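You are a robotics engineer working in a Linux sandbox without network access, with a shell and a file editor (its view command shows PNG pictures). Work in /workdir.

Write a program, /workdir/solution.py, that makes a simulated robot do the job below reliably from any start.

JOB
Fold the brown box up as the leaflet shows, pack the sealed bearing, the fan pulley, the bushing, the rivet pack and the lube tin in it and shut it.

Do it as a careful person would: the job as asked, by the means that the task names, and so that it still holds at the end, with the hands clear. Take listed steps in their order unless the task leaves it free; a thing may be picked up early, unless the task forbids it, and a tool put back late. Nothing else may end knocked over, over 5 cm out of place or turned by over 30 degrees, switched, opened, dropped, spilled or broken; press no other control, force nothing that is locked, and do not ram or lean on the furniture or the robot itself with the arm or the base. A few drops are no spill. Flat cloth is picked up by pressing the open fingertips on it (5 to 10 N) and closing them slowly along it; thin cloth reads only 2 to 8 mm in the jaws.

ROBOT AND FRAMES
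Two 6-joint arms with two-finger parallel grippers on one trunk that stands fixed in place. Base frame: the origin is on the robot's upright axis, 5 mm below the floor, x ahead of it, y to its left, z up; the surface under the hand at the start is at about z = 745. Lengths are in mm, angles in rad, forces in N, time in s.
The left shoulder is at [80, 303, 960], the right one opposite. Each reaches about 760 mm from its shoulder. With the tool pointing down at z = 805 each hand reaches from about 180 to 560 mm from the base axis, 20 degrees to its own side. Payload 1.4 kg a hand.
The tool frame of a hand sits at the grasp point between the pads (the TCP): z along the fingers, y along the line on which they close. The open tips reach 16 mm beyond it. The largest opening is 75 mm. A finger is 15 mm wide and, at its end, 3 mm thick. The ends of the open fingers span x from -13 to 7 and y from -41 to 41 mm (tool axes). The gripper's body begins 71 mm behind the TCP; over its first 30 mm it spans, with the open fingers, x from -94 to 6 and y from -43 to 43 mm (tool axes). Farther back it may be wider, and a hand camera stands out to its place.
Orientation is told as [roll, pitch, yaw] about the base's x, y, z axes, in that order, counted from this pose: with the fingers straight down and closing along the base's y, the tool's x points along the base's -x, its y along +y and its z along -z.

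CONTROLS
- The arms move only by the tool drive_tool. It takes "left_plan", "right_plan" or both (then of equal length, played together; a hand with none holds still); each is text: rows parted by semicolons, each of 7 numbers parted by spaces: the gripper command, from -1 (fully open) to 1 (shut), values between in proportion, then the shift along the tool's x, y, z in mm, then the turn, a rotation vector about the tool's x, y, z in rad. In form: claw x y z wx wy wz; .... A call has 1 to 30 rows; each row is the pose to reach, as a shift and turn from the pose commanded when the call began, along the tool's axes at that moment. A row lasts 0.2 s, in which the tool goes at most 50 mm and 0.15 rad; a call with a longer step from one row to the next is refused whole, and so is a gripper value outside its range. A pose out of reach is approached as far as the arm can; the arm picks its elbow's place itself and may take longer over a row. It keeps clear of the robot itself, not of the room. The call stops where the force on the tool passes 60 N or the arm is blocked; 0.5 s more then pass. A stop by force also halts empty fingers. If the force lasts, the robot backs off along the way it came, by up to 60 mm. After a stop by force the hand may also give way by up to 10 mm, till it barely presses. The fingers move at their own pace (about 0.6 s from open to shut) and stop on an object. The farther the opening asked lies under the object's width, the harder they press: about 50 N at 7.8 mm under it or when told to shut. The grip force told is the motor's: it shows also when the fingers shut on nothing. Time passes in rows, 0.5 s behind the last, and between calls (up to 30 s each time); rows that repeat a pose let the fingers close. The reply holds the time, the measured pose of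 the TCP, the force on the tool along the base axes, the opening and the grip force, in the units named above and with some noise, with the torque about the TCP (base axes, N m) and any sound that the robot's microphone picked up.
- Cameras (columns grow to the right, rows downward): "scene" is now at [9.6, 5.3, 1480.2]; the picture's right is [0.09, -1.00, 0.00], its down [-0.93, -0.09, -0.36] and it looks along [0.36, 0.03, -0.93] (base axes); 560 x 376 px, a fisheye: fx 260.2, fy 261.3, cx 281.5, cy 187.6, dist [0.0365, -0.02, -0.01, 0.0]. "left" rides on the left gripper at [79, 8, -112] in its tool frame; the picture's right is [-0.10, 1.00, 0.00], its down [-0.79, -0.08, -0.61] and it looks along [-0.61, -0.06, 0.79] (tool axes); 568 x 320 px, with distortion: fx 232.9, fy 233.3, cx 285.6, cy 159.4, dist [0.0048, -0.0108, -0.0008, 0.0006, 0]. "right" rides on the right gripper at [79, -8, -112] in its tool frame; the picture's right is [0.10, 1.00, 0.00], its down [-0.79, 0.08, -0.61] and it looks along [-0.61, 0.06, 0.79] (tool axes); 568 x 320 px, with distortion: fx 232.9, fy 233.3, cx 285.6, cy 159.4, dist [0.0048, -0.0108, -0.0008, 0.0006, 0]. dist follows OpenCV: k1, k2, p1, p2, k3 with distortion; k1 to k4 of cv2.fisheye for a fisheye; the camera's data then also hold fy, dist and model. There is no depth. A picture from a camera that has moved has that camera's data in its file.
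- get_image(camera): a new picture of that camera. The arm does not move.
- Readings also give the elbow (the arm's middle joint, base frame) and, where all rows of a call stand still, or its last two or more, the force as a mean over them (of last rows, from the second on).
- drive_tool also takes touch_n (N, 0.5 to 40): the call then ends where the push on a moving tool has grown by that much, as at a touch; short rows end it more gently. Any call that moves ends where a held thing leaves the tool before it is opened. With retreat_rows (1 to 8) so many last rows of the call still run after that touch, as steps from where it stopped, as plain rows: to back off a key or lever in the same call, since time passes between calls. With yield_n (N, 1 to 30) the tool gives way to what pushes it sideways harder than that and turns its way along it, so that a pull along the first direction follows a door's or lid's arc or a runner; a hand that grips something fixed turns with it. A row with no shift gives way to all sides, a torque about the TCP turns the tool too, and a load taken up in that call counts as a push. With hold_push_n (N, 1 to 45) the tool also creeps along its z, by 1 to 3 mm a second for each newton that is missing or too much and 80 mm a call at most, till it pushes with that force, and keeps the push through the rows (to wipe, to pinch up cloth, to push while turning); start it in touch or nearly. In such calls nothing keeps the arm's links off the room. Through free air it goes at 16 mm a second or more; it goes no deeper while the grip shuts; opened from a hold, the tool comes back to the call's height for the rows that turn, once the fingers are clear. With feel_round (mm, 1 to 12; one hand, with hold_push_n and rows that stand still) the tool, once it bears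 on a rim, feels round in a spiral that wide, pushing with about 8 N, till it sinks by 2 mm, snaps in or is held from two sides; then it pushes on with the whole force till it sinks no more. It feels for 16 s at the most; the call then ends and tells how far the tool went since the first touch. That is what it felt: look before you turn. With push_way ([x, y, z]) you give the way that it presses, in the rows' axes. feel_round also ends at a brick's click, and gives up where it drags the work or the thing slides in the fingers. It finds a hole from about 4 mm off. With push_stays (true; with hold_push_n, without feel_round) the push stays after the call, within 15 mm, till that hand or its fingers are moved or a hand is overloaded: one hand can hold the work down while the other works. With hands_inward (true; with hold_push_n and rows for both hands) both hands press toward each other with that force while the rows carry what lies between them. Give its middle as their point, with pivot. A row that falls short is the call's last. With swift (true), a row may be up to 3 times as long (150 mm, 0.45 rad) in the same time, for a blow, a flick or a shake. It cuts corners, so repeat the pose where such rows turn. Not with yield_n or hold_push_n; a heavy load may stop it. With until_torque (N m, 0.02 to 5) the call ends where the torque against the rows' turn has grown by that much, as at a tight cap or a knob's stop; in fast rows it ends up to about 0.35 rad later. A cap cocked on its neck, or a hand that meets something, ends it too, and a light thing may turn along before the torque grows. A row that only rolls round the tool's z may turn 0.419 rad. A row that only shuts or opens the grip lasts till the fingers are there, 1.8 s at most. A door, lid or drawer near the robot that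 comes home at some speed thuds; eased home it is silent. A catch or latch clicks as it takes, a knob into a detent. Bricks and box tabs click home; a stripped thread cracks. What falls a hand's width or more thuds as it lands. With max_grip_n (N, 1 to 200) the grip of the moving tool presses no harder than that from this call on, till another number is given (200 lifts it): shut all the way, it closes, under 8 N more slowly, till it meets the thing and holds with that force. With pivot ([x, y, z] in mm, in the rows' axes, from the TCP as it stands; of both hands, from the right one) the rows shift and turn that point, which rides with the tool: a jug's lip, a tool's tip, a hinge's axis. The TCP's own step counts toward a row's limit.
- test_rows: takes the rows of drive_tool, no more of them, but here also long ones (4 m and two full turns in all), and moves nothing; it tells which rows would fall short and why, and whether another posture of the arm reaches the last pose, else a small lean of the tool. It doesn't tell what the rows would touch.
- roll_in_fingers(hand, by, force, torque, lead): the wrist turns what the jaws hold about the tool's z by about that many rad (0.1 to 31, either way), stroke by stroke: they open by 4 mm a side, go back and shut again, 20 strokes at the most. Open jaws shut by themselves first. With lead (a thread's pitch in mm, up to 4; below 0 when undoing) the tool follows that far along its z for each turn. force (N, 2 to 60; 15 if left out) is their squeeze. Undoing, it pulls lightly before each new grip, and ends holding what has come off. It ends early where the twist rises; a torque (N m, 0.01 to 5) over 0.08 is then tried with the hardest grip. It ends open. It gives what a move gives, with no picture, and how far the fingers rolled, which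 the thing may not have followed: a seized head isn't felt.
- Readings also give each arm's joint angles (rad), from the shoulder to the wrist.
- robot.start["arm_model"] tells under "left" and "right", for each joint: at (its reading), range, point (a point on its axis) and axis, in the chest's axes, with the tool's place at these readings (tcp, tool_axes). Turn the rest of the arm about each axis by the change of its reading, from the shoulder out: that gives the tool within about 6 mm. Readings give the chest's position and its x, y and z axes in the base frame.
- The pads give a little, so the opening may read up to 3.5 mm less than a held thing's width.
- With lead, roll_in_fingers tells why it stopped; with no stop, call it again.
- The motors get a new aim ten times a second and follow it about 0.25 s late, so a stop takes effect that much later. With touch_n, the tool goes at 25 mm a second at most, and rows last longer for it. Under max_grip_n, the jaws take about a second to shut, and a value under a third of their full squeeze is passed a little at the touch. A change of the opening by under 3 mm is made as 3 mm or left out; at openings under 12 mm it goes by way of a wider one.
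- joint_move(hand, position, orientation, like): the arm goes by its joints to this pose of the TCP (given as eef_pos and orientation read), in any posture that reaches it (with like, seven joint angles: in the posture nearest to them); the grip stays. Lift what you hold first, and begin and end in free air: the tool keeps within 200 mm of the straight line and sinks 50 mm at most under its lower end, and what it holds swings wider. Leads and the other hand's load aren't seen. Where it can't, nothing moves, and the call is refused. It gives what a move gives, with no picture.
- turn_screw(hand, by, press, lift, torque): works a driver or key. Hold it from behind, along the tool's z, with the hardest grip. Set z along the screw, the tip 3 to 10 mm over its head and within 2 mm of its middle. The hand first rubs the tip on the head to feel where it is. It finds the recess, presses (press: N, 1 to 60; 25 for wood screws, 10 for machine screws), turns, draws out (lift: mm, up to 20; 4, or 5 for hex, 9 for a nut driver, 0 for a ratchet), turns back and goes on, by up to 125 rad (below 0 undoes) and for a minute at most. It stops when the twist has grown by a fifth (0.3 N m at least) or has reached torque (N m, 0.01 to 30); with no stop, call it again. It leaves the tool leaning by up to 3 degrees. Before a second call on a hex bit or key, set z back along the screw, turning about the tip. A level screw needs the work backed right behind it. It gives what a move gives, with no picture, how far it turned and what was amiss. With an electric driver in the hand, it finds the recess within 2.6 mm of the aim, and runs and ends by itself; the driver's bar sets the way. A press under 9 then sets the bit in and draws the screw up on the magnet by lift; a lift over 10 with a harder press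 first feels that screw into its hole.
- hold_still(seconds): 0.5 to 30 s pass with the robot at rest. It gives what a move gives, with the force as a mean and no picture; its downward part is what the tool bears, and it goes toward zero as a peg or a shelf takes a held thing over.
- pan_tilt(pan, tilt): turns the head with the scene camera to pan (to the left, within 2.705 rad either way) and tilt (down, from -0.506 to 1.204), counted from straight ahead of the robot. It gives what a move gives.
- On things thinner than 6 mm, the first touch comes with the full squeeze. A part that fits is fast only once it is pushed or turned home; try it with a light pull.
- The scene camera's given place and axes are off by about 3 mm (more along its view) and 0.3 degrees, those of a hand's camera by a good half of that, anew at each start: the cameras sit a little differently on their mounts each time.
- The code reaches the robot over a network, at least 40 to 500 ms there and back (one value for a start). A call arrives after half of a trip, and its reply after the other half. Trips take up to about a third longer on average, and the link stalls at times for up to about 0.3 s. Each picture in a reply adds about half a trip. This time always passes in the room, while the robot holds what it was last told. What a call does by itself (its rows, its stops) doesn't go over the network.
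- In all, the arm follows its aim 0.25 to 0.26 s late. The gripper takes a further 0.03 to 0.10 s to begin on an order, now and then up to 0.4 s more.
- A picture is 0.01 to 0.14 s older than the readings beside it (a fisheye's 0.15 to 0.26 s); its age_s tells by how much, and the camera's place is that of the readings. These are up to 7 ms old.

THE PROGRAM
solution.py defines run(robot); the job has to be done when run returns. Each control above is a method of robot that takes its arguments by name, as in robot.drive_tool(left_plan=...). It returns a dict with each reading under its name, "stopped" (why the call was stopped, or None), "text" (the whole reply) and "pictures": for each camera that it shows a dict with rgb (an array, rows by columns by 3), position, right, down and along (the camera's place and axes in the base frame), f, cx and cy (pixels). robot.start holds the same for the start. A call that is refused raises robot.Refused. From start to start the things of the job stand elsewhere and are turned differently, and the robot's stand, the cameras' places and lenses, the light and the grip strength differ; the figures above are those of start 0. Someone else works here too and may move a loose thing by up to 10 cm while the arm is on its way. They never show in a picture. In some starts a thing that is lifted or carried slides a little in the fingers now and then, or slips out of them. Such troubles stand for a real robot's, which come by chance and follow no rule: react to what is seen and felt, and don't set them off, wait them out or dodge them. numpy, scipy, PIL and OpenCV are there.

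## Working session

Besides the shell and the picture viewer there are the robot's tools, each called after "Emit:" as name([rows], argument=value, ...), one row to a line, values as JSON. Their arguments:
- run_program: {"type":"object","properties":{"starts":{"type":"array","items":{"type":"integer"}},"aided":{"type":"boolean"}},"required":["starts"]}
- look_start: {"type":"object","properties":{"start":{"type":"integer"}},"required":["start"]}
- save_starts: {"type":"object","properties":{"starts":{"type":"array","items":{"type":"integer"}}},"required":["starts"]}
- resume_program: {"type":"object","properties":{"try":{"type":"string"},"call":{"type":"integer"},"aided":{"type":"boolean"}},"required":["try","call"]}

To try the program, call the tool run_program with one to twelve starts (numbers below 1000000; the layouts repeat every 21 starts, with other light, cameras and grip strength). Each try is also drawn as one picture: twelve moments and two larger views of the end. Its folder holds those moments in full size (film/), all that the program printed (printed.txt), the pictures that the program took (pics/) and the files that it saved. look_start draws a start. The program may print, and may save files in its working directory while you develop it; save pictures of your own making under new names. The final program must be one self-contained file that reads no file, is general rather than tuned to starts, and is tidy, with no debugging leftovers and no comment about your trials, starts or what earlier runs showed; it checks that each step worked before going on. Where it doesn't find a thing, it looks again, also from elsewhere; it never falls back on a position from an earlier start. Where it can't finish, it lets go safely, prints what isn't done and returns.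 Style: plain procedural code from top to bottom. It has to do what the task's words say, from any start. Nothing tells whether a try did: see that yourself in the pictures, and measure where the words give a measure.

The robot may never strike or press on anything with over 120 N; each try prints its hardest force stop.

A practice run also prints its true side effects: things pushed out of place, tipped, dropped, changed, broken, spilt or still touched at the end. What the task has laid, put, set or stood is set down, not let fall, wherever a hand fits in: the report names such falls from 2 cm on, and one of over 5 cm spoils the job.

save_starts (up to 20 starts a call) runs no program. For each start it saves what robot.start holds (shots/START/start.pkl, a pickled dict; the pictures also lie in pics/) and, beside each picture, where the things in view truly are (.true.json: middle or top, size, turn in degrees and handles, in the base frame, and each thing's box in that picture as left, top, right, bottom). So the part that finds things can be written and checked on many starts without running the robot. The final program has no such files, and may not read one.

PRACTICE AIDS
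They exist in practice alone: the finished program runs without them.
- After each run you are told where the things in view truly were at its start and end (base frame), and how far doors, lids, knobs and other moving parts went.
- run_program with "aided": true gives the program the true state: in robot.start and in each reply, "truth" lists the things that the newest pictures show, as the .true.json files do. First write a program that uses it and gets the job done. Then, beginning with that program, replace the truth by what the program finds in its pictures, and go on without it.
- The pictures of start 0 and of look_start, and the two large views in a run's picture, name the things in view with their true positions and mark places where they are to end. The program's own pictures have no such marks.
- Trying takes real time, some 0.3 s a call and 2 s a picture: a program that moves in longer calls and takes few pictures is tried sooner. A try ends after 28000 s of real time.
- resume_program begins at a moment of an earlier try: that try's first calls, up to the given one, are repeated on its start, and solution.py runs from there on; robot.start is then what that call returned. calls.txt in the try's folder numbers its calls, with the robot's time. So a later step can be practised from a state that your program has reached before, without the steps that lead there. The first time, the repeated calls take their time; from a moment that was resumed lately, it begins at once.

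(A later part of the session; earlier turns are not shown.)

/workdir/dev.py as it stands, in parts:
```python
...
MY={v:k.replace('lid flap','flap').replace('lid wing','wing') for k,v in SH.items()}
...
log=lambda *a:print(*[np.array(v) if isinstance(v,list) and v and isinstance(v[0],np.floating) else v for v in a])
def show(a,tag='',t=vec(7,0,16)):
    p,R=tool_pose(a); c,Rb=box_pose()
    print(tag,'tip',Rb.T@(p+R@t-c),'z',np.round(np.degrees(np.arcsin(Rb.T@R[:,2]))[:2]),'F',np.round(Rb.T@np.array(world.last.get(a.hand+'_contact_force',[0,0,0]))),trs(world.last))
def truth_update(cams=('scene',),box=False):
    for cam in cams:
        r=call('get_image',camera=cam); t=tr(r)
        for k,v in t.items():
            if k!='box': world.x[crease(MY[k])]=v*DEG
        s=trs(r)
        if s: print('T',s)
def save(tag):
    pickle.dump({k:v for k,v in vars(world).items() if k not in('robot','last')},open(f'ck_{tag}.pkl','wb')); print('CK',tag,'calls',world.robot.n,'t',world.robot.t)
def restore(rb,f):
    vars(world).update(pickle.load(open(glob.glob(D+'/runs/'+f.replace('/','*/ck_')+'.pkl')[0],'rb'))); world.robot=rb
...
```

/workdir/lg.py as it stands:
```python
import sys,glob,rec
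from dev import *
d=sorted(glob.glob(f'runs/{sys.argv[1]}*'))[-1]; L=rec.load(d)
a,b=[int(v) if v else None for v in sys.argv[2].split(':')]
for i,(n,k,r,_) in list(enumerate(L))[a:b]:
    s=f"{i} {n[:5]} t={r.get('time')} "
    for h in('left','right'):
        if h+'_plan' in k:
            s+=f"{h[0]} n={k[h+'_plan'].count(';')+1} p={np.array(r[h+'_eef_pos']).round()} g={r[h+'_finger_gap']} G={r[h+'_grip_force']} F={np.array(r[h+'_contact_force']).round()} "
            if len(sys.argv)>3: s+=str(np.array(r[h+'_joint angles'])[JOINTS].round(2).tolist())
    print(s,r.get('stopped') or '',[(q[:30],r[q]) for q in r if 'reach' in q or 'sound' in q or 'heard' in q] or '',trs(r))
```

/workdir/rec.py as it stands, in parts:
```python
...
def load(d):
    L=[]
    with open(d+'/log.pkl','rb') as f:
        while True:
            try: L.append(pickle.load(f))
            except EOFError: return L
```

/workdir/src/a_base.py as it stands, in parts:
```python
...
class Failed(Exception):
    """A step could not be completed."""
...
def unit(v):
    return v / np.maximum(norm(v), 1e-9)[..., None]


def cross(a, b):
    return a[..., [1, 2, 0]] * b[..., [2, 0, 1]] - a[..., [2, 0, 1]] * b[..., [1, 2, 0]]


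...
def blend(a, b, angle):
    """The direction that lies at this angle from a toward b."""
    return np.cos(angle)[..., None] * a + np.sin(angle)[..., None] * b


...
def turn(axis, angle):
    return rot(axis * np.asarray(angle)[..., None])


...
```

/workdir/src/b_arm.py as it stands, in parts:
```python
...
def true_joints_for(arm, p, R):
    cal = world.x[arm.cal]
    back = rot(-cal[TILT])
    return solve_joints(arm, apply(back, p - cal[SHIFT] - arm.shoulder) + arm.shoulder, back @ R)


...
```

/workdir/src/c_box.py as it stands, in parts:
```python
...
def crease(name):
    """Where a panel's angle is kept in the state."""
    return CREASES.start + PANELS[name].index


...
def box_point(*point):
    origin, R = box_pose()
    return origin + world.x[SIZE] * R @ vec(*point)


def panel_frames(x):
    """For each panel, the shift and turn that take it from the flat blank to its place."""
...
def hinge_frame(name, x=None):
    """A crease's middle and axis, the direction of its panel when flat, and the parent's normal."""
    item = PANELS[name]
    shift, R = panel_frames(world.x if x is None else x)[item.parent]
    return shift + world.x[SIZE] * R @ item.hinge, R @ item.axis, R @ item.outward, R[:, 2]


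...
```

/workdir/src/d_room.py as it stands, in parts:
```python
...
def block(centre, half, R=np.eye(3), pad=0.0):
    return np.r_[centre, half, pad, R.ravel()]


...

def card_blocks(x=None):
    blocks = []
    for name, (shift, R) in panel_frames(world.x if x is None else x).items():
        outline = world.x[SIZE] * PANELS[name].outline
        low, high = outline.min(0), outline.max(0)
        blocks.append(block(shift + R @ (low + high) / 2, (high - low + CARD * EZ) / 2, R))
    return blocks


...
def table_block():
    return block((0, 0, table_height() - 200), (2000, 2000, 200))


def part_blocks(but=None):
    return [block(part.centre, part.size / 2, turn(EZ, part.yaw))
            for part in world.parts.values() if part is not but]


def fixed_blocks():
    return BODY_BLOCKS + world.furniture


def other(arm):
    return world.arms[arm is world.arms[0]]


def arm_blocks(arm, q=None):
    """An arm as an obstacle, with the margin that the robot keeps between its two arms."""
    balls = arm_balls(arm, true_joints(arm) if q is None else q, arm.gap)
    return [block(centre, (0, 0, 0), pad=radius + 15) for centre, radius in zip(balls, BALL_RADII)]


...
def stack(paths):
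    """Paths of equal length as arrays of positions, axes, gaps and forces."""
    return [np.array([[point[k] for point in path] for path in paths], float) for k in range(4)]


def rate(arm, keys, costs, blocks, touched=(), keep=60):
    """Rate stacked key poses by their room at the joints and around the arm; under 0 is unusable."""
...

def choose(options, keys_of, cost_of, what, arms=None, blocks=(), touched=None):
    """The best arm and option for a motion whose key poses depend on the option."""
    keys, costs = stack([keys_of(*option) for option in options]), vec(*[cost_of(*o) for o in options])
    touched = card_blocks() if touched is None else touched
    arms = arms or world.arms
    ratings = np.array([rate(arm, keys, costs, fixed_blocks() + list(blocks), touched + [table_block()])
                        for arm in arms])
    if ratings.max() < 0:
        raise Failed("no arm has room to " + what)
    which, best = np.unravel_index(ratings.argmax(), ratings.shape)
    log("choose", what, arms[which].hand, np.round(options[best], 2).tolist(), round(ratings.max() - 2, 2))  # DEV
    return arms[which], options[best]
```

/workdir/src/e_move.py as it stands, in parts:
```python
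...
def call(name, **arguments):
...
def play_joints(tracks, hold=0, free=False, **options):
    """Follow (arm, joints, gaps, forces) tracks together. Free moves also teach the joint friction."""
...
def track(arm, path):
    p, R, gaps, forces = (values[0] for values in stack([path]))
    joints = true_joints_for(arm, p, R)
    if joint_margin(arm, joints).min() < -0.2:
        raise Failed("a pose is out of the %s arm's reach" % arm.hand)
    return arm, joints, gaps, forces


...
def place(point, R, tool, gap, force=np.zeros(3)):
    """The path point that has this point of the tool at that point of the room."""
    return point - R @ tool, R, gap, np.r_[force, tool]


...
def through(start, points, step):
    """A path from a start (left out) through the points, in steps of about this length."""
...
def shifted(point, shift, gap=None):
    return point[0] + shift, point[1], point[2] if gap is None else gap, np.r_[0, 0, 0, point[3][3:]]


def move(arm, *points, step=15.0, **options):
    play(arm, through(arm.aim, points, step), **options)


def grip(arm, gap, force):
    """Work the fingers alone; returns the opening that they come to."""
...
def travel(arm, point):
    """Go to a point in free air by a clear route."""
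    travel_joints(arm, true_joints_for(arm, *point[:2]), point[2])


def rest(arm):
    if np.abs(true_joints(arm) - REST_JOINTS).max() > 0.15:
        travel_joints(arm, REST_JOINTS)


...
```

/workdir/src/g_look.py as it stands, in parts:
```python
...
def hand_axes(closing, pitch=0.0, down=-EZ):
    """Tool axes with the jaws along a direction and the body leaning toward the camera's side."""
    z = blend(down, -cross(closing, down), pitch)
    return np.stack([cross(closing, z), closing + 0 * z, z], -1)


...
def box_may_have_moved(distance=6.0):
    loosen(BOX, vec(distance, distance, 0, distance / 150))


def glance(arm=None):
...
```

```bash
cd /workdir && cp src/h_fold.py old/h_fold_ratchet.py
python - <<'EOF'
import re
s=open('src/d_room.py').read()
s=s[:s.index('def choose(')]
s+='''def ranked(options, keys_of, cost_of, arms=None, blocks=(), touched=None, count=1):
    """Each arm's best (rating, arm, option) for a motion whose key poses depend on the option."""
    keys, costs = stack([keys_of(*option) for option in options]), vec(*[cost_of(*o) for o in options])
    touched = (card_blocks() if touched is None else touched) + [table_block()]
    found = []
    for arm in arms or world.arms:
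        rating = rate(arm, keys, costs, fixed_blocks() + list(blocks), touched)
        found += [(rating[k], arm, options[k]) for k in np.argsort(-rating)[:count] if rating[k] > 0]
    return sorted(found, key=lambda item: -item[0])


def choose(what, *arguments, **options):
    found = ranked(*arguments, **options)
    if not found:
        raise Failed("no arm has room to " + what)
    log("choose", what, found[0][1].hand, np.round(found[0][2], 2).tolist(), round(found[0][0] - 2, 2))  # DEV
    return found[0][1:]
'''
s=s.replace('''def card_blocks(x=None):
    blocks = []
    for name, (shift, R) in panel_frames(world.x if x is None else x).items():
        outline = world.x[SIZE] * PANELS[name].outline
        low, high = outline.min(0), outline.max(0)
        blocks.append(block(shift + R @ (low + high) / 2, (high - low + CARD * EZ) / 2, R))
    return blocks''','''def card_blocks(but=()):
    blocks = []
    for name, (shift, R) in panel_frames(world.x).items():
        outline = world.x[SIZE] * PANELS[name].outline
        low, high = outline.min(0), outline.max(0)
        if name not in but:
            blocks.append(block(shift + R @ (low + high) / 2, (high - low + CARD * EZ) / 2, R))
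    return blocks''')
open('src/d_room.py','w').write(s+'\n\n')
EOF
cat > src/h_fold.py <<'EOF'
# ---------------------------------------------------------------- working with a holding hand

HOLD_GAP = 60.0
PITCHES = np.arange(-20, 41, 10) * DEG


def fingertip(y=0.0, pitch=1.0):
    """The lowest point of a finger whose pad is at this y, in the tool frame."""
    return vec(1 + 6 * np.clip(pitch / 0.1, -1, 1), y, 16)


def hold_point(x, y, heading, pitch, force=np.zeros(3)):
    """Both fingertips stand on flat card, at this place in the box frame."""
    return place(box_point(x, y, CARD / 2), hand_axes(blend(EX, EY, heading), pitch),
                 fingertip(0, pitch), HOLD_GAP, force)


def choose_pair(what, options, keys_of, cost_of, spots, press, moving):
    """The best option for a working arm that leaves the other arm room to hold the blank down."""
    def hold_keys(*hold):
        return [shifted(hold_point(*hold), 70 * EZ), hold_point(*hold, -press * EZ)]

    holds = [(*spot, heading, pitch) for spot, heading, pitch
             in product(spots, np.arange(0, 360, 30) * DEG, vec(-20, 15, 35) * DEG)]
    pairs = []
    for rating, arm, option in ranked(options, keys_of, cost_of, blocks=part_blocks(),
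                                      touched=card_blocks(moving), count=5):
        if pairs and max(pair[0] for pair in pairs) > rating - 0.1:
            break
        joints = true_joints_for(arm, *stack([keys_of(*option)])[:2])[0]
        blocks = part_blocks() + [item for q in joints for item in arm_blocks(arm, q)]
        for second, _, hold in ranked(holds, hold_keys, lambda x, y, *_: spots[x, y], [other(arm)], blocks):
            pairs.append((min(rating, second) + 0.2 * (rating + second - 6), arm, option, hold))
    if not pairs:
        raise Failed("the arms have no room to " + what)
    rating, arm, option, hold = max(pairs, key=lambda pair: pair[0])
    log("pair", what, arm.hand, np.round(option, 2).tolist(), np.round(hold, 2).tolist(), round(rating - 2, 2))  # DEV
    return arm, option, hold


def take_places(what, options, keys_of, cost_of, spots, press, moving):
    """Put one hand on the blank and bring the other to the start of its work."""
    arm, option, hold = choose_pair(what, options, keys_of, cost_of, spots, press, moving)
    holder = other(arm)
    travel(holder, shifted(hold_point(*hold), 70 * EZ))
    move(holder, shifted(hold_point(*hold), 12 * EZ), hold_point(*hold), hold_point(*hold, -press * EZ))
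    travel(arm, keys_of(*option)[0])
    look(arm)
    return arm, option


def work(arm, points, step=6.0, **options):
    """Follow a path while the holding hand leans against its sideways force."""
    path, holder = through(arm.aim, points, step), other(arm)
    p, R, gap, force = holder.aim
    leaning = [(p, R, gap, np.r_[-0.8 * point[3][:2], force[2:]]) for point in path]
    play_joints([track(arm, path), track(holder, leaning)], **options)
    arm.aim, holder.aim = path[-1], leaning[-1]


def leave(arm):
    """Take both hands away from the box and see how it stands."""
    rest(arm)
    holder = other(arm)
    if holder.aim[3][2]:
        move(holder, shifted(holder.aim, 0), shifted(holder.aim, 70 * EZ), step=20)
        rest(holder)
    look()


def look(arm=None):
    truth_update((arm.hand if arm else "scene",))  # DEV
    box_may_have_moved()
    return glance(arm)


# ---------------------------------------------------------------- folding

CREASE_STIFFNESS = 1.5          # N mm per rad and mm of crease
PINCH_PRESS, PINCH_GRIP = 33.0, 18.0


def crease_point(name, option, finger, spot, roll, gap, force=(0, 0)):
    """The jaws lie across a crease, with the tip of the outer (1) or inner (-1) finger at a spot.

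    The spot and the force are counted outward and upward from the crease; the roll leans the hand inward.
    """
    along, flip, pitch = option
    hinge, axis, outward, up = hinge_frame(name)
    R = turn(axis, roll) @ hand_axes(flip * outward, pitch)
    return place(hinge + along * axis + spot[0] * outward + spot[1] * up, R,
                 fingertip(finger * flip * gap / 2, pitch), gap, force[0] * outward + force[1] * up)


def crease_options(alongs):
    return list(product(alongs, (1, -1), PITCHES))


def crease_cost(along, flip, pitch):
    return abs(along) / 200 + abs(pitch - 0.2) / 2


def polar(radius, angle):
    return radius * vec(np.cos(angle), np.sin(angle))


def lift_edge(name, width, alongs):
    """Pinch a flat panel's edge against a fingertip that stands inside its crease, and roll about that tip."""
    def at(option, roll, gap, press=0.0, order=None):
        p, R, _, force = crease_point(name, option, -1, (width - 69, CARD / 2), roll * DEG, gap, (0, -press))
        return p, R, order or gap, force

    def keys(*option):
        return [shifted(at(option, 0, 75), 55 * EZ), at(option, 0, 75, PINCH_PRESS),
                at(option, 31, 65, PINCH_PRESS - 4)]

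    arm, option = choose("lift the " + name, crease_options(alongs), keys, crease_cost, blocks=part_blocks())
    travel(arm, keys(*option)[0])
    look(arm)
    move(arm, shifted(at(option, -2.3, 75), 8 * EZ), step=10, free=True)
    move(arm, at(option, -2.3, 75), at(option, -2.3, 75, 4), at(option, -2.3, 75, PINCH_PRESS), step=3)
    gap = grip(arm, 40, PINCH_GRIP)
    move(arm, at(option, 15, gap - 2, PINCH_PRESS, 40), at(option, 31, gap - 5, PINCH_PRESS, 40), step=6)
    call("hold_still", seconds=4)
    show(arm, "lift %s" % [gap, arm.read_gap], fingertip(-option[1] * arm.read_gap / 2, option[2]))  # DEV
    move(arm, at(option, 31, arm.read_gap, 8, 75), at(option, 26, 75, 3), shifted(at(option, 19, 75), 6 * EZ),
         shifted(at(option, 10, 75), 50 * EZ), step=10)
    leave(arm)


def fold_over(name, angle, alongs, spots, seconds):
    """Push a lifted panel over to an angle with a finger's pad, and keep it there to set the crease."""
    item, start = PANELS[name], world.x[crease(name)]
    width, length = item.width * world.x[SIZE], np.ptp(item.outline @ item.axis)

    def at(option, angle, away=0.0, effort=1.0):
        roll = np.interp(angle / DEG, (60, 110), (-25, -5)) * DEG
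        spot = polar(width, angle) - polar(14, max(angle, np.pi / 2 + roll)) + polar(CARD / 2, angle - np.pi / 2)
        moment = effort * CREASE_STIFFNESS * length * (angle - max(start, 0.45 * angle))
        lever = np.interp(angle - roll, (1.3, 1.7), (width, width - 14))
        force = polar(moment / lever, angle + np.interp(angle / DEG, (20, 60), (125, 90)) * DEG)
        return crease_point(name, option, 1, (spot[0] + away, max(spot[1], 3)), roll, 32, force)

    def keys(*option):
        return [shifted(at(option, start, 10), 50 * EZ), at(option, start, 10), at(option, 110 * DEG),
                at(option, angle)]

    arm, option = take_places("fold the " + name, crease_options(alongs), keys, crease_cost, spots, 28, [name])
    move(arm, at(option, start, 10), step=10, free=True)
    work(arm, [at(option, now) for now in np.linspace(start, angle, 28)], 8)
    call("hold_still", seconds=seconds)
    show(arm, "over", fingertip(option[1] * 16, option[2]))  # DEV
    work(arm, [at(option, now, effort=0) for now in np.linspace(angle, angle / 2, 8)]
         + [shifted(at(option, angle / 2), 45 * EZ)], 12)
    leave(arm)


def fold_ear(name, angle, spots):
    """Sweep an ear round its upright crease with the closed fingertips."""
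    start = world.x[crease(name)]
    corners = vec((7, 3, 16), (7, -3, 16), (-5, 3, 16), (-5, -3, 16), (7, 8, -2), (7, -8, -2),
                  (-20, 7, 1), (-20, -7, 1))

    def at(option, angle, away=0.0, effort=1.0):
        heading, pitch, roll = option
        hinge, _, outward, inward = hinge_frame(name)
        along, push = blend(outward, inward, angle), blend(inward, -outward, angle)
        R = hand_axes(blend(EX, EY, heading), pitch) @ turn(EX, roll)
        lead = corners @ R.T @ push
        weights = np.exp((lead - lead.max()) / 3)
        force = effort * CREASE_STIFFNESS * 0.55 * (angle - start) * 44 / 33
        return place(hinge + 33 * along + 10 * EZ - (2.5 + away) * push, R, weights @ corners / weights.sum(),
                     0, force * push)

    def keys(*option):
        return [shifted(at(option, start, 12), 45 * EZ), at(option, start, 12), at(option, 70 * DEG),
                at(option, angle)]

    options = list(product(np.arange(0, 360, 30) * DEG, vec(-20, 0, 20, 35) * DEG, vec(-20, 0, 20) * DEG))
    arm, option = take_places("fold the " + name, options, keys,
                              lambda _, pitch, roll: abs(pitch - 0.3) / 2 + abs(roll), spots, 18, [name])
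    move(arm, at(option, start, 12), step=10, free=True)
    work(arm, [at(option, now) for now in np.linspace(start, angle, 18)], 10)
    call("hold_still", seconds=5)
    show(arm, "ear", fingertip(0, option[1]))  # DEV
    work(arm, [at(option, now, effort=0) for now in np.linspace(angle, angle / 2, 5)]
         + [shifted(at(option, angle / 2), 45 * EZ)], 14)
    leave(arm)
EOF
cat > exp.py <<'EOF'
from dev import *
def run(rb):
    restore(rb,'015/dragged'); L,R=world.arms
    for n,s in(('right side',1),('left side',-1)):
        lift_edge(n,48,(-40,0,40))
        fold_over(n,140*DEG,(-40,0,40),{(-s*x,y):abs(y)/300 for x in(10,55) for y in(-110,-55,0,55,110)},8)
    save('sides')
    for n in('left front ear','right front ear','left back ear','right back ear'):
        fold_ear(n,135*DEG,{(x,y):0 for x in(-40,0,40) for y in(-130,-50,50,130,200)})
    save('ears')
EOF
cat > dry.py <<'EOF'
"""kinematic dry run of exp.run: catches coding and planning errors"""
import sys,time,traceback,pickle,numpy as np
import dev,exp
from dev import *
class Fake:
    n=0;t=0;note={};start=pickle.load(open('shots/18/start.pkl','rb'))
    class Refused(Exception):pass
def send(arms,commands,**o):
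    Fake.n+=1;Fake.t+=len(commands)*.2+.9
    for k,a in enumerate(arms):
        a.command,a.gap=commands[-1,k,:6],commands[-1,k,6]; a.q=getattr(a,'_read',a.command); a.read_gap=max(a.gap,getattr(dev,'FAKEGAP',0))
pc=dev.plan_commands
def plan(arm,*a):
    p=pc(arm,*a); arm._read=p.read; return p
dev.plan_commands=plan; dev.send_rows=send
def nop(*a,**k): return 1
for m in(dev,exp):
    for f in('call','glance','truth_update','show','look'): setattr(m,f,nop)
    m.save=lambda t:print('CK',t,Fake.n,round(Fake.t))
def wrap_(f,g):
    o=getattr(dev,f,None)
    def h(*a,**k):
        t=time.time(); r=o(*a,**k); g(*a); print('   cpu %.1f'%(time.time()-t)); return r
    if o: setattr(exp,f,h); setattr(dev,f,h)
def st(**k):
    for n,v in k.items(): world.x[crease(MY.get(n,n))]=v*DEG
wrap_('lift_edge',lambda n,*a:st(**{n:26}) if n!='wall top' else st(T=13,I=13))
wrap_('fold_over',lambda n,a,*_:st(**{n:.6*a/DEG})); wrap_('fold_ear',lambda n,a,*_:st(**{n:.57*a/DEG}))
wrap_('raise_front',lambda *a:st(F=52,T=15,I=15)); wrap_('roll_hem',lambda *a:st(F=90,T=90,I=90,Ls=90,Rs=90,Lfe=90,Rfe=90))
wrap_('raise_lid',lambda *a:st(B=35,Lid=20))
exp.run(Fake())
EOF
python dry.py
```

```text
choose lift the right side right [40.0, -1.0, 0.17] 0.19
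   cpu 0.1Traceback (most recent call last):
  File "/workdir/dry.py", line 31, in <module>
    exp.run(Fake())
    ~~~~~~~^^^^^^^^
  File "/workdir/exp.py", line 6, in run
    fold_over(n,140*DEG,(-40,0,40),{(-s*x,y):abs(y)/300 for x in(10,55) for y in(-110,-55,0,55,110)},8)
    ~~~~~~~~~^^^^^^^^^^^^^^^^^^^^^^^^^^^^^^^^^^^^^^^^^^^^^^^^^^^^^^^^^^^^^^^^^^^^^^^^^^^^^^^^^^^^^^^^^^
  File "/workdir/dry.py", line 23, in h
    t=time.time(); r=o(*a,**k); g(*a); print('   cpu %.1f'%(time.time()-t)); return r
                     ~^^^^^^^^
  File "/workdir/src/h_fold.py", line 148, in fold_over
    arm, option = take_places("fold the " + name, crease_options(alongs), keys, crease_cost, spots, 28, [name])
                  ~~~~~~~~~~~^^^^^^^^^^^^^^^^^^^^^^^^^^^^^^^^^^^^^^^^^^^^^^^^^^^^^^^^^^^^^^^^^^^^^^^^^^^^^^^^^^
  File "/workdir/src/h_fold.py", line 43, in take_places
    arm, option, hold = choose_pair(what, options, keys_of, cost_of, spots, press, moving)
                        ~~~~~~~~~~~^^^^^^^^^^^^^^^^^^^^^^^^^^^^^^^^^^^^^^^^^^^^^^^^^^^^^^^
  File "/workdir/src/h_fold.py", line 35, in choose_pair
    raise Failed("the arms have no room to " + what)
dev.Failed: the arms have no room to fold the right side
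```

```bash
cd /workdir && cat > t7.py <<'EOF'
import sys,time
import dev
from dev import *
class F: pass
restore(F(),'015/dragged'); world.parts={}; world.furniture=[block((760,30,840),(90,220,100))]
for a in world.arms: world.x[a.cal]=CAL_MEAN
class Got(Exception):pass
def lg(*a):
    if a[0] in('choose','pair'): raise Got(a[2][0]+'%5.2f'%a[-1])
dev.log=lg
def st(**k):
    world.x[CREASES]=0
    for n,v in k.items(): world.x[crease(MY.get(n,n))]=v*DEG
def t(f,*a):
    try: f(*a)
    except Got as e: return e.args[0]
    except Failed: return '  --  '
sp=lambda s:{(-s*x,y):abs(y)/400 for x in(0,60) for y in(-110,-55,0,55,110,160)}
for yaw in eval(sys.argv[3]):
  for x in eval(sys.argv[1]):
    for y in eval(sys.argv[2]):
        world.x[BOX]=x,y,744,yaw*DEG; o=[]; t0=time.time()
        for n,s in(('right side',1),('left side',-1)):
            st(); o.append(t(lift_edge,n,48,(-40,0,40))); st(**{n:26}); o.append(t(fold_over,n,140*DEG,(-40,0,40),sp(s),8))
        st(Ls=82,Rs=82)
        for n in('left front ear','right front ear','left back ear','right back ear'):
            o.append(t(fold_ear,n,135*DEG,{(x,y):0 for x in(-40,40) for y in(-130,-50,50,130,200)}))
        print(yaw,x,y,*o,'%.1fs'%(time.time()-t0))
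EOF
python t7.py "(370,400,430)" "(-100,-50,0)" "(0,)"
```

```text
0 370 -100 r 0.89   --     --     --   r 0.97 r 0.97 l 0.97 l 0.97 2.1s
0 370 -50 r 0.68   --     --     --   r 0.97 r 0.97 l 0.97 l 0.97 2.2s
0 370 0 l 0.27   --     --     --   r 0.97 r 0.97 l 0.97 l 0.97 2.2s
0 400 -100 r 0.53   --     --     --   r 0.97 r 0.97 l 0.97 l 0.81 2.2s
0 400 -50 r 0.19   --   l-0.18   --   r 0.97 r 0.97 l 0.97 l 0.97 2.3s
0 400 0 l-0.25   --   l 0.01   --   r 0.97 r 0.97 l 0.97 l 0.97 2.5s
0 430 -100 r 0.00   --   r 0.99 r 0.35 r 0.97 r 0.97 l 0.97 l 0.81 2.5s
0 430 -50   --     --   r 0.99 l 0.38 r 0.97 r 0.97 l 0.97 l 0.81 2.4s
0 430 0   --     --   l 0.79 l 0.38 r 0.97 r 0.92 l 0.97 l 0.93 2.8s
```

```bash
cd /workdir && python - <<'EOF'
s=open('src/h_fold.py').read()
a=s.index('    def at(option, angle, away=0.0, effort=1.0):\n        roll = np.interp')
b=s.index('    def keys(*option):\n        return [shifted(at(option, start, 10)')
s=s[:a]+'''    def at(option, angle, away=0.0, effort=1.0):
        roll = np.interp(angle / DEG, (60, 110, 140, 165), (option[3], *[max(option[3], -0.1)] * 2, -0.1))
        spot = polar(width, angle) - polar(14, max(angle, np.pi / 2 + roll)) + polar(CARD / 2, angle - np.pi / 2)
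        moment = CREASE_STIFFNESS * length * (angle - max(start - 0.2, 0.45 * angle))
        direction = max(angle + np.pi / 2, roll + 165 * DEG)
        lever = np.interp(angle - roll, (1.3, 1.7), (width, width - 14)) * np.sin(direction - angle)
        return crease_point(name, option[:3], 1, (spot[0] + away, max(spot[1], 3)), roll, 32,
                            polar(effort * (not away) * moment / lever, direction))

'''+s[b:]
s=s.replace('''    arm, option = take_places("fold the " + name, crease_options(alongs), keys, crease_cost, spots, 28, [name])''','''    options = crease_options(alongs, vec(-20, -5, 10, 20) * DEG)
    arm, option = take_places("fold the " + name, options, keys, crease_cost, spots, 28, [name])''')
s=s.replace('''def crease_options(alongs):
    return list(product(alongs, (1, -1), PITCHES))''','''def crease_options(alongs, *more):
    return list(product(alongs, (1, -1), PITCHES, *more))''')
s=s.replace('''def crease_cost(along, flip, pitch):
    return abs(along) / 200 + abs(pitch - 0.2) / 2''','''def crease_cost(along, flip, pitch, roll=-0.35):
    return abs(along) / 200 + abs(pitch - 0.2) / 2 + abs(roll + 0.35) / 2''')
open('src/h_fold.py','w').write(s)
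EOF
python t7.py "(380,400,420)" "(-130,-80)" "(0,)" & python t7.py "(380,400,420)" "(-100,)" "(-25,25)"; wait
```

```text
-25 380 -100 r 0.99 r 0.64 r 0.90 r 0.47 r 0.55 r 0.97 l 0.97 r 0.81 3.9s
-25 400 -100 r 0.99 r 0.63 r 0.90 l 0.70 r 0.55 r 0.97 l 0.97 r 0.81 2.9s
-25 420 -100 r 0.79 r 0.59 r 0.99 l 0.70 r 0.97 r 0.97 l 0.97 r 0.81 3.7s
25 380 -100 r 0.51 r 0.47 r 0.14 r 0.51 r 0.97 r 0.97 l 0.55 l 0.97 4.2s
25 400 -100 l 0.31 r 0.46 r 0.58 r 0.71 r 0.97 r 0.97 r 0.56 l 0.97 3.7s
25 420 -100 l-0.12 r 0.45 r 0.71 r 0.66 r 0.97 r 0.81 l 0.97 l 0.97 4.0s
0 380 -130 r 0.90 r 0.59   --   r 0.47 r 0.97 r 0.97 l 0.97 l 0.81 3.7s
0 380 -80 r 0.77 r 0.47   --   r 0.47 r 0.97 r 0.97 l 0.97 l 0.97 4.4s
0 400 -130 r 0.67 r 0.47   --   l 0.59 r 0.97 r 0.97 l 0.97 l 0.81 3.9s
0 400 -80 r 0.44 r 0.45 r-0.28 l 0.64 r 0.97 r 0.97 l 0.97 l 0.81 4.0s
0 420 -130 r 0.29 r 0.47 r 0.36 l 0.63 r 0.97 r 0.97 l 0.97 l 0.81 3.9s
0 420 -80 r 0.08 r 0.45 r 0.43 l 0.64 r 0.97 r 0.97 l 0.97 l 0.81 4.0s
```

```bash
cd /workdir && python dry.py | grep -v cpu
```

```text
choose lift the right side right [40.0, -1.0, 0.17] 0.19
pair fold the right side right [0.0, -1.0, 0.52, 0.17] [-55.0, 110.0, 2.62, -0.35] 0.42
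choose lift the left side right [0.0, 1.0, 0.17] 0.81
pair fold the left side left [40.0, -1.0, 0.35, -0.35] [55.0, -55.0, 0.0, -0.35] 0.58
CK sides 32 110
pair fold the left front ear right [0.52, 0.35, 0.0] [-40.0, 200.0, 5.76, 0.61] 0.97
pair fold the right front ear right [1.05, 0.35, 0.0] [-40.0, 200.0, 2.62, 0.26] 0.97
pair fold the left back ear left [0.0, 0.35, 0.0] [-40.0, -130.0, 0.0, -0.35] 0.97
pair fold the right back ear left [0.52, 0.61, 0.0] [-40.0, -130.0, 0.0, -0.35] 0.81
CK ears 68 227
```

Emit:
resume_program(try="015_start18", call=47, aided=true)

```text
start 18: the program ran to its end; ended at 387 s after 108 calls; force stops 0; side effects: none; picture: runs/019_start18/film.png
truly, at the start (base frame, mm): brown box middle [380.0, -100.0, 742.0], turned 5.0 degrees; sealed bearing middle [631.0, -260.0, 748.0], turned 115.0 degrees; brown box inside top [380.0, -98.0, 743.0], turned 5.0 degrees; fan pulley middle [410.0, -363.0, 751.0], turned 34.0 degrees; bushing middle [295.0, -346.0, 749.0], turned -121.0 degrees; rivet pack middle [462.0, 314.0, 750.0], turned -128.0 degrees; lube tin middle [443.0, 445.0, 750.0], turned -180.0 degrees; brown box wall top middle [393.0, -243.0, 742.0], turned to -0.0 degrees (shut 90.0, open 0.0); brown box inner wall middle [395.0, -270.0, 742.0], turned to 0.0 degrees (shut 90.0, open 0.0); brown box lid middle [361.0, 125.0, 742.0], turned to 0.0 degrees (shut 90.0, open 0.0); brown box front wall middle [390.0, -216.0, 742.0], turned to -0.0 degrees (shut 90.0, open 0.0); brown box back wall middle [371.0, 15.0, 742.0], turned to -0.0 degrees (shut 90.0, open 0.0); brown box left lid wing middle [246.0, 119.0, 742.0], turned to 0.0 degrees (shut 90.0, open 0.0); brown box left front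 ear middle [265.0, -228.0, 742.0], turned to -0.0 degrees (shut 90.0, open 0.0); brown box left back ear middle [246.0, 4.0, 742.0], turned to 0.0 degrees (shut 90.0, open 0.0); brown box lid flap middle [352.0, 231.0, 742.0], turned to 0.0 degrees (shut 90.0, open 0.0)
truly, at the end (base frame, mm): brown box middle [467.0, -105.0, 742.0], turned 7.0 degrees; sealed bearing middle [631.0, -261.0, 748.0], turned 115.0 degrees; brown box inside top [467.0, -103.0, 743.0], turned 7.0 degrees; fan pulley middle [410.0, -363.0, 751.0], turned 34.0 degrees; bushing middle [295.0, -346.0, 749.0], turned -121.0 degrees; rivet pack middle [462.0, 314.0, 750.0], turned -128.0 degrees; lube tin middle [443.0, 445.0, 750.0], turned -180.0 degrees; brown box left front ear middle [377.0, -234.0, 766.0], turned to -1.5 degrees (shut 90.0, open 0.0); brown box left side middle [364.0, -118.0, 766.0], turned to 84.4 degrees (shut 90.0, open 0.0); brown box left lid wing middle [325.0, 109.0, 742.0], turned to 0.1 degrees (shut 90.0, open 0.0); brown box lid flap middle [428.0, 225.0, 742.0], turned to 0.0 degrees (shut 90.0, open 0.0); brown box inner wall middle [488.0, -274.0, 742.0], turned to 0.8 degrees (shut 90.0, open 0.0); brown box wall top middle [484.0, -247.0, 742.0], turned to 0.3 degrees (shut 90.0, open 0.0); brown box front wall middle [481.0, -220.0, 742.0], turned to -0.0 degrees (shut 90.0, open 0.0); brown box lid middle [440.0, 119.0, 742.0], turned to 0.0 degrees (shut 90.0, open 0.0); brown box left back ear middle [351.0, -3.0, 766.0], turned to 1.3 degrees (shut 90.0, open 0.0)
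truly, parts that move: brown box wall top turns from 90 (shut) to 0 (open) degrees: -0 at the start, -0 to 0.4 on the way, 0.3 at the end; brown box inner wall turns from 90 (shut) to 0 (open) degrees: 0 at the start, 0 to 0.8 on the way, 0.8 at the end; brown box lid turns from 90 (shut) to 0 (open) degrees: 0 at the start, 0 to 0.6 on the way, 0 at the end; brown box front wall turns from 90 (shut) to 0 (open) degrees: -0 at the start, -0.5 to 0.2 on the way, -0 at the end; brown box back wall turns from 90 (shut) to 0 (open) degrees: -0 at the start, -0.7 to 0.1 on the way, 0 at the end; brown box left lid wing turns from 90 (shut) to 0 (open) degrees: 0 at the start, 0 to 0.1 on the way, 0.1 at the end; brown box left front ear turns from 90 (shut) to 0 (open) degrees: -0 at the start, -18.7 to 7.1 on the way, -1.5 at the end; brown box left back ear turns from 90 (shut) to 0 (open) degrees: 0 at the start, -18.6 to 9.2 on the way, 1.3 at the end
hoose lift the right side right [40.0, -1.0, 0.17] 0.19
T box=(429,-109,742,5,0)
glance right 0.94 [ 1.1  1.9 -0.  -0.2]
lift [68.3, 43.9] tip [ 88.7 -41.7   0.9] z [31. 10.] F [ 2.  0. 21.] Rs=34 box=(416,-110,742,4,0)
T box=(411,-103,742,5,0)
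glance None 0.84 [-18.3   4.3  -0.3  -0.3]
pair fold the right side right [0.0, -1.0, 0.52, 0.17] [-55.0, 110.0, 2.62, -0.35] 0.42
T Rs=17 box=(413,-104,742,5,0)
glance right 0.63 [-1.6 -1.   0.  -0.9]
over tip [27.7 -9.   0.8] z [-0. 28.] F [ 4. -1.  7.] Rs=15 box=(424,-103,742,5,0)
T box=(415,-105,742,5,0)
glance None 0.98 [ 4.8 -1.3  0.1  1. ]
choose lift the left side right [0.0, 1.0, 0.0] 0.23
glance right 0.88 [-0.2  0.9  0.  -0.2]
lift [68.7, 43.8] tip [-93.7   0.9   2.4] z [-33.  -0.] F [ 0.  0. 20.] Ls=34 box=(425,-101,742,5,0)
T Ls=17 box=(434,-106,742,4,0)
glance None 0.98 [18.4 -2.3  0.1 -0.2]
pair fold the left side left [40.0, -1.0, 0.35, -0.35] [55.0, -55.0, 0.0, -0.35] 0.63
T box=(436,-105,742,5,0)
glance left 0.41 [ 1.3 -0.9 -0.   0.8]
over tip [-65.4  36.1  25.1] z [  7. -21.] F [-8.  2.  7.] Lbe=-19 Lfe=-19 Ls=143 box=(437,-106,742,5,0)
T Lbe=-6 Lfe=-6 Ls=84
glance None 0.75 [ 1.4  0.3 -0.1 -0.2]
CK sides calls 52 t 241.3
pair fold the left front ear right [0.52, 0.35, 0.0] [-40.0, 200.0, 5.76, 0.61] 0.97
T box=(437,-107,742,5,0)
glance right 0.56 [ 1.8 -0.5  0.1 -0.3]
ear tip [-91.1 -75.4  21.4] z [  5. -20.] F [-3. -3.  1.] Lfe=7 Ls=102 box=(451,-103,742,7,0)
T I=1 Lfe=6 Ls=84 box=(449,-104,742,7,0)
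glance None 0.77 [ 9.3  2.7 -0.1  1.8]
pair fold the right front ear right [0.52, 0.35, -0.35] [0.0, 130.0, 0.0, 0.61] 0.55
T box=(449,-104,742,6,0)
glance right 0.95 [ 0.1  0.6 -0.  -0.1]
ear tip [110.2 -55.4  30.7] z [25. -7.] F [-4. -1.  0.] Rfe=-1 Rs=9 box=(454,-104,742,7,0)
T box=(454,-104,742,8,0)
glance None 0.73 [ 4.6 -1.3 -0.   0.8]
pair fold the left back ear left [0.0, 0.35, 0.0] [-40.0, -130.0, 0.0, -0.35] 0.97
T box=(457,-103,742,8,0)
glance left 0.0 [0. 0. 0. 0.]
ear tip [-91.8  93.6  12.2] z [ -6. -18.] F [-2.  5.  1.] B=-1 Lbe=9 Lfe=-5 Lid=1 Ls=103 box=(463,-108,742,8,0)
T Lbe=1 Lfe=-2 Lid=0 Ls=84 box=(461,-104,742,7,0)
glance None 0.67 [ 7.7 -0.4 -0.  -0.1]
pair fold the right back ear left [0.0, 0.35, -0.35] [-40.0, -130.0, 0.0, -0.35] 0.52
T B=0 box=(463,-103,742,8,0)
glance left 0.43 [ 1.8  4.1  0.  -0.3]
ear tip [114.6  70.8  22.2] z [ 16. -22.] F [-4.  4. -0.] Rbe=-1 box=(466,-104,742,8,0)
T box=(467,-105,742,7,0)
glance None 0.65 [ 5.  -4.8  0.1  0. ]
CK ears calls 108 t 386.1
```

```bash
cd /workdir && python lg.py 019 4:24 | cut -c1-170; python lg.py 019 58:63 | cut -c1-170
```

```text
4 drive t=109.9 r n=5 p=[ 544. -136.  764.] g=75.0 G=0.1 F=[-6. -2.  0.]    box=(429,-109,742,5,0)
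5 drive t=112.4 r n=8 p=[ 543. -137.  746.] g=73.9 G=0.1 F=[-8. -1. 31.]    
6 drive t=114.1 r n=5 p=[ 546. -136.  749.] g=68.3 G=14.2 F=[ 2.  1. 32.]    box=(430,-109,742,5,0)
7 drive t=117.0 r n=10 p=[ 517. -137.  767.] g=62.2 G=13.4 F=[ 1.  1. 25.]    Rs=46 box=(425,-108,742,4,0)
8 hold_ t=121.7    Rs=34 box=(416,-110,742,4,0)
9 drive t=125.1 r n=13 p=[ 549. -133.  822.] g=75.0 G=0.0 F=[-4. -2.  1.]    Rs=17 box=(411,-103,742,5,0)
10 drive t=129.2 r n=17 p=[ 206. -316.  958.] g=75.0 G=0.1 F=[2. 0. 1.]    
11 get_i t=None    
12 get_i t=None    
13 drive t=134.1 l n=12 p=[344.  -6. 833.] g=60.0 G=0.0 F=[-3.  2.  0.]    
14 drive t=136.6 l n=9 p=[341.   2. 758.] g=59.7 G=0.2 F=[-2.  2. 27.]    box=(413,-104,742,5,0)
15 drive t=141.1 r n=19 p=[554. -95. 814.] g=33.2 G=0.1 F=[-5. -1.  1.]    
16 get_i t=None    
17 get_i t=None    
18 drive t=143.8 r n=6 p=[553. -99. 772.] g=33.3 G=0.1 F=[-0. -1.  4.]    Rs=11
19 drive t=150.3 l n=29 p=[354.   1. 759.] g=59.7 G=0.2 F=[-6. -0. 25.] r n=29 p=[ 418. -112.  763.] g=33.4 G=1.0 F=[ 5. -0.  8.]    Rs=15 box=(424,-103,742,5,0)
20 hold_ t=159.0    
21 drive t=162.7 l n=15 p=[350.   2. 758.] g=59.7 G=0.1 F=[ 3. -2. 27.] r n=15 p=[512. -98. 838.] g=33.2 G=0.0 F=[-0.  1. -2.]    box=(425,-102,742,6,0)
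22 drive t=167.0 r n=18 p=[ 206. -316.  957.] g=33.2 G=0.1 F=[ 2. -0.  1.]    
23 drive t=169.5 l n=9 p=[349.  -9. 840.] g=60.0 G=0.0 F=[ 1.  1. -1.]    box=(415,-105,742,5,0)
58 drive t=255.4 r n=5 p=[ 312. -218.  773.] g=0.0 G=0.1 F=[1. 1. 2.]    Lbe=-6 Lfe=-6 Ls=84 box=(437,-107,742,5,0)
59 drive t=260.0 l n=19 p=[381.  90. 759.] g=59.9 G=0.1 F=[-4.  2. 18.] r n=19 p=[ 354. -185.  780.] g=0.0 G=0.1 F=[-2. -3.  2.]    Lfe=7 Ls=102 box=(451,-103,742,7,0)
60 hold_ t=265.6    
61 drive t=268.1 l n=9 p=[378.  90. 760.] g=59.9 G=0.1 F=[ 3. -1. 15.] r n=9 p=[ 373. -218.  827.] g=0.0 G=0.1 F=[-0. -0. -3.]    Lfe=6 Ls=85 box=(452,-103,742,7,0)
62 drive t=270.9 r n=10 p=[ 206. -316.  958.] g=0.0 G=0.0 F=[2. 1. 1.]    Ls=84
```

```bash
cd /workdir && python - <<'EOF'
s=open('src/h_fold.py').read()
s=s.replace('''        roll = np.interp(angle / DEG, (60, 110, 140, 165), (option[3], *[max(option[3], -0.1)] * 2, -0.1))''','''        roll = np.interp(angle / DEG, (60, 110), (option[3], -3 * DEG))''')
s=s.replace('''max(spot[1], 3)), roll, 32,''','''max(spot[1], 3)), roll, 75,''')
s=s.replace('''vec(-20, -5, 10, 20) * DEG)''','''vec(-20, -11, -3) * DEG)''').replace('option[1] * 16','option[1] * 37.5')
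s=s.replace('''    call("hold_still", seconds=4)\n''','')
a=s.index('def fold_ear')
s=s[:a]+'''def fold_ear(name, angle, spots):
    """Take an ear loosely between the jaws from above and twist it round its upright crease."""
    start = world.x[crease(name)]

    def at(option, angle, gap=8.0):
        flip, lean, heading = option
        hinge, axis, outward, inward = hinge_frame(name)
        along = blend(outward, inward, angle)
        R = turn(blend(EX, EY, heading), lean) @ hand_axes(flip * unit(cross(along, EZ)))
        return place(hinge + 37 * along, R, vec(-8, 0, 16), gap)

    def keys(*option):
        return [shifted(at(option, start, 30), 55 * EZ)] + [at(option, now) for now in np.linspace(start, angle, 4)]

    options = list(product((1, -1), vec(0, 7, 14, 20) * DEG, np.arange(-150, -29, 30) * DEG))
    arm, option = take_places("fold the " + name, options, keys, lambda _, lean, __: 2 * lean, spots, 22, [name])
    move(arm, at(option, start, 30), at(option, start), step=10, hold=1, free=True, max_grip_n=40)
    for a, b in ((start, .5), (.5, 1), (1, 1.6), (1.6, angle)):  # DEV
        work(arm, [at(option, now) for now in np.linspace(a, b, 5)], 14)  # DEV
        show(arm, "ear %.0f %s %s" % (b / DEG, world.last[arm.hand + "_wrist_torque"], arm.read_gap), vec(-8, 0, 16))  # DEV
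    call("hold_still", seconds=6)
    work(arm, [at(option, now, 25) for now in np.linspace(angle, angle / 2, 8)[2:]]
         + [shifted(at(option, angle / 2, 25), 55 * EZ)], 16)
    leave(arm)
'''
open('src/h_fold.py','w').write(s)
EOF
python dry.py | grep -v cpu
```

```text
choose lift the right side right [40.0, -1.0, 0.17] 0.19
pair fold the right side right [0.0, -1.0, 0.7, -0.05] [-10.0, 110.0, 0.0, 0.61] 0.06
choose lift the left side right [0.0, 1.0, 0.17] 0.81
pair fold the left side left [40.0, -1.0, 0.17, -0.35] [55.0, -110.0, 0.0, -0.35] 0.52
CK sides 32 111
pair fold the left front ear right [-1.0, 0.0, -2.62] [-40.0, 200.0, 2.62, 0.26] 1.0Traceback (most recent call last):
  File "/workdir/dry.py", line 31, in <module>
    exp.run(Fake())
    ~~~~~~~^^^^^^^^
  File "/workdir/exp.py", line 9, in run
    fold_ear(n,135*DEG,{(x,y):0 for x in(-40,0,40) for y in(-130,-50,50,130,200)})
    ~~~~~~~~^^^^^^^^^^^^^^^^^^^^^^^^^^^^^^^^^^^^^^^^^^^^^^^^^^^^^^^^^^^^^^^^^^^^^^
  File "/workdir/dry.py", line 23, in h
    t=time.time(); r=o(*a,**k); g(*a); print('   cpu %.1f'%(time.time()-t)); return r
                     ~^^^^^^^^
  File "/workdir/src/h_fold.py", line 178, in fold_ear
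    show(arm, "ear %.0f %s %s" % (b / DEG, world.last[arm.hand + "_wrist_torque"], arm.read_gap), vec(-8, 0, 16))  # DEV
                                           ^^^^^^^^^^
AttributeError: 'types.SimpleNamespace' object has no attribute 'last'
```

```bash
cd /workdir && sed -i 's/^exp.run(Fake())/import collections; world.last=collections.defaultdict(int)\nexp.run(Fake())/' dry.py && python dry.py 2>&1| grep -v cpu | tail -6 | cut -c1-200
```

```text
  File "/workdir/src/h_fold.py", line 43, in take_places
    arm, option, hold = choose_pair(what, options, keys_of, cost_of, spots, press, moving)
                        ~~~~~~~~~~~^^^^^^^^^^^^^^^^^^^^^^^^^^^^^^^^^^^^^^^^^^^^^^^^^^^^^^^
  File "/workdir/src/h_fold.py", line 35, in choose_pair
    raise Failed("the arms have no room to " + what)
dev.Failed: the arms have no room to fold the left back ear
```

```bash
cd /workdir && sed -i 's/for x in(-40,0,40) for y in(-130,-50,50,130,200)/for x in(-50,0,50) for y in(-155,-50,50,130,200,280)/' exp.py && python dry.py 2>&1| grep -v cpu | tail -6 | cut -c1-200
```

```text
CK sides 32 111
pair fold the left front ear right [-1.0, 0.0, -2.62] [-50.0, 200.0, 2.62, 0.26] 1.0
pair fold the right front ear right [1.0, 0.0, -2.62] [-50.0, 200.0, 2.62, 0.26] 1.0
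pair fold the left back ear right [-1.0, 0.0, -2.62] [-50.0, 280.0, 0.0, 0.61] 1.0
pair fold the right back ear left [1.0, 0.24, -2.09] [-50.0, -155.0, 0.52, 0.26] 0.36
CK ears 80 253
```

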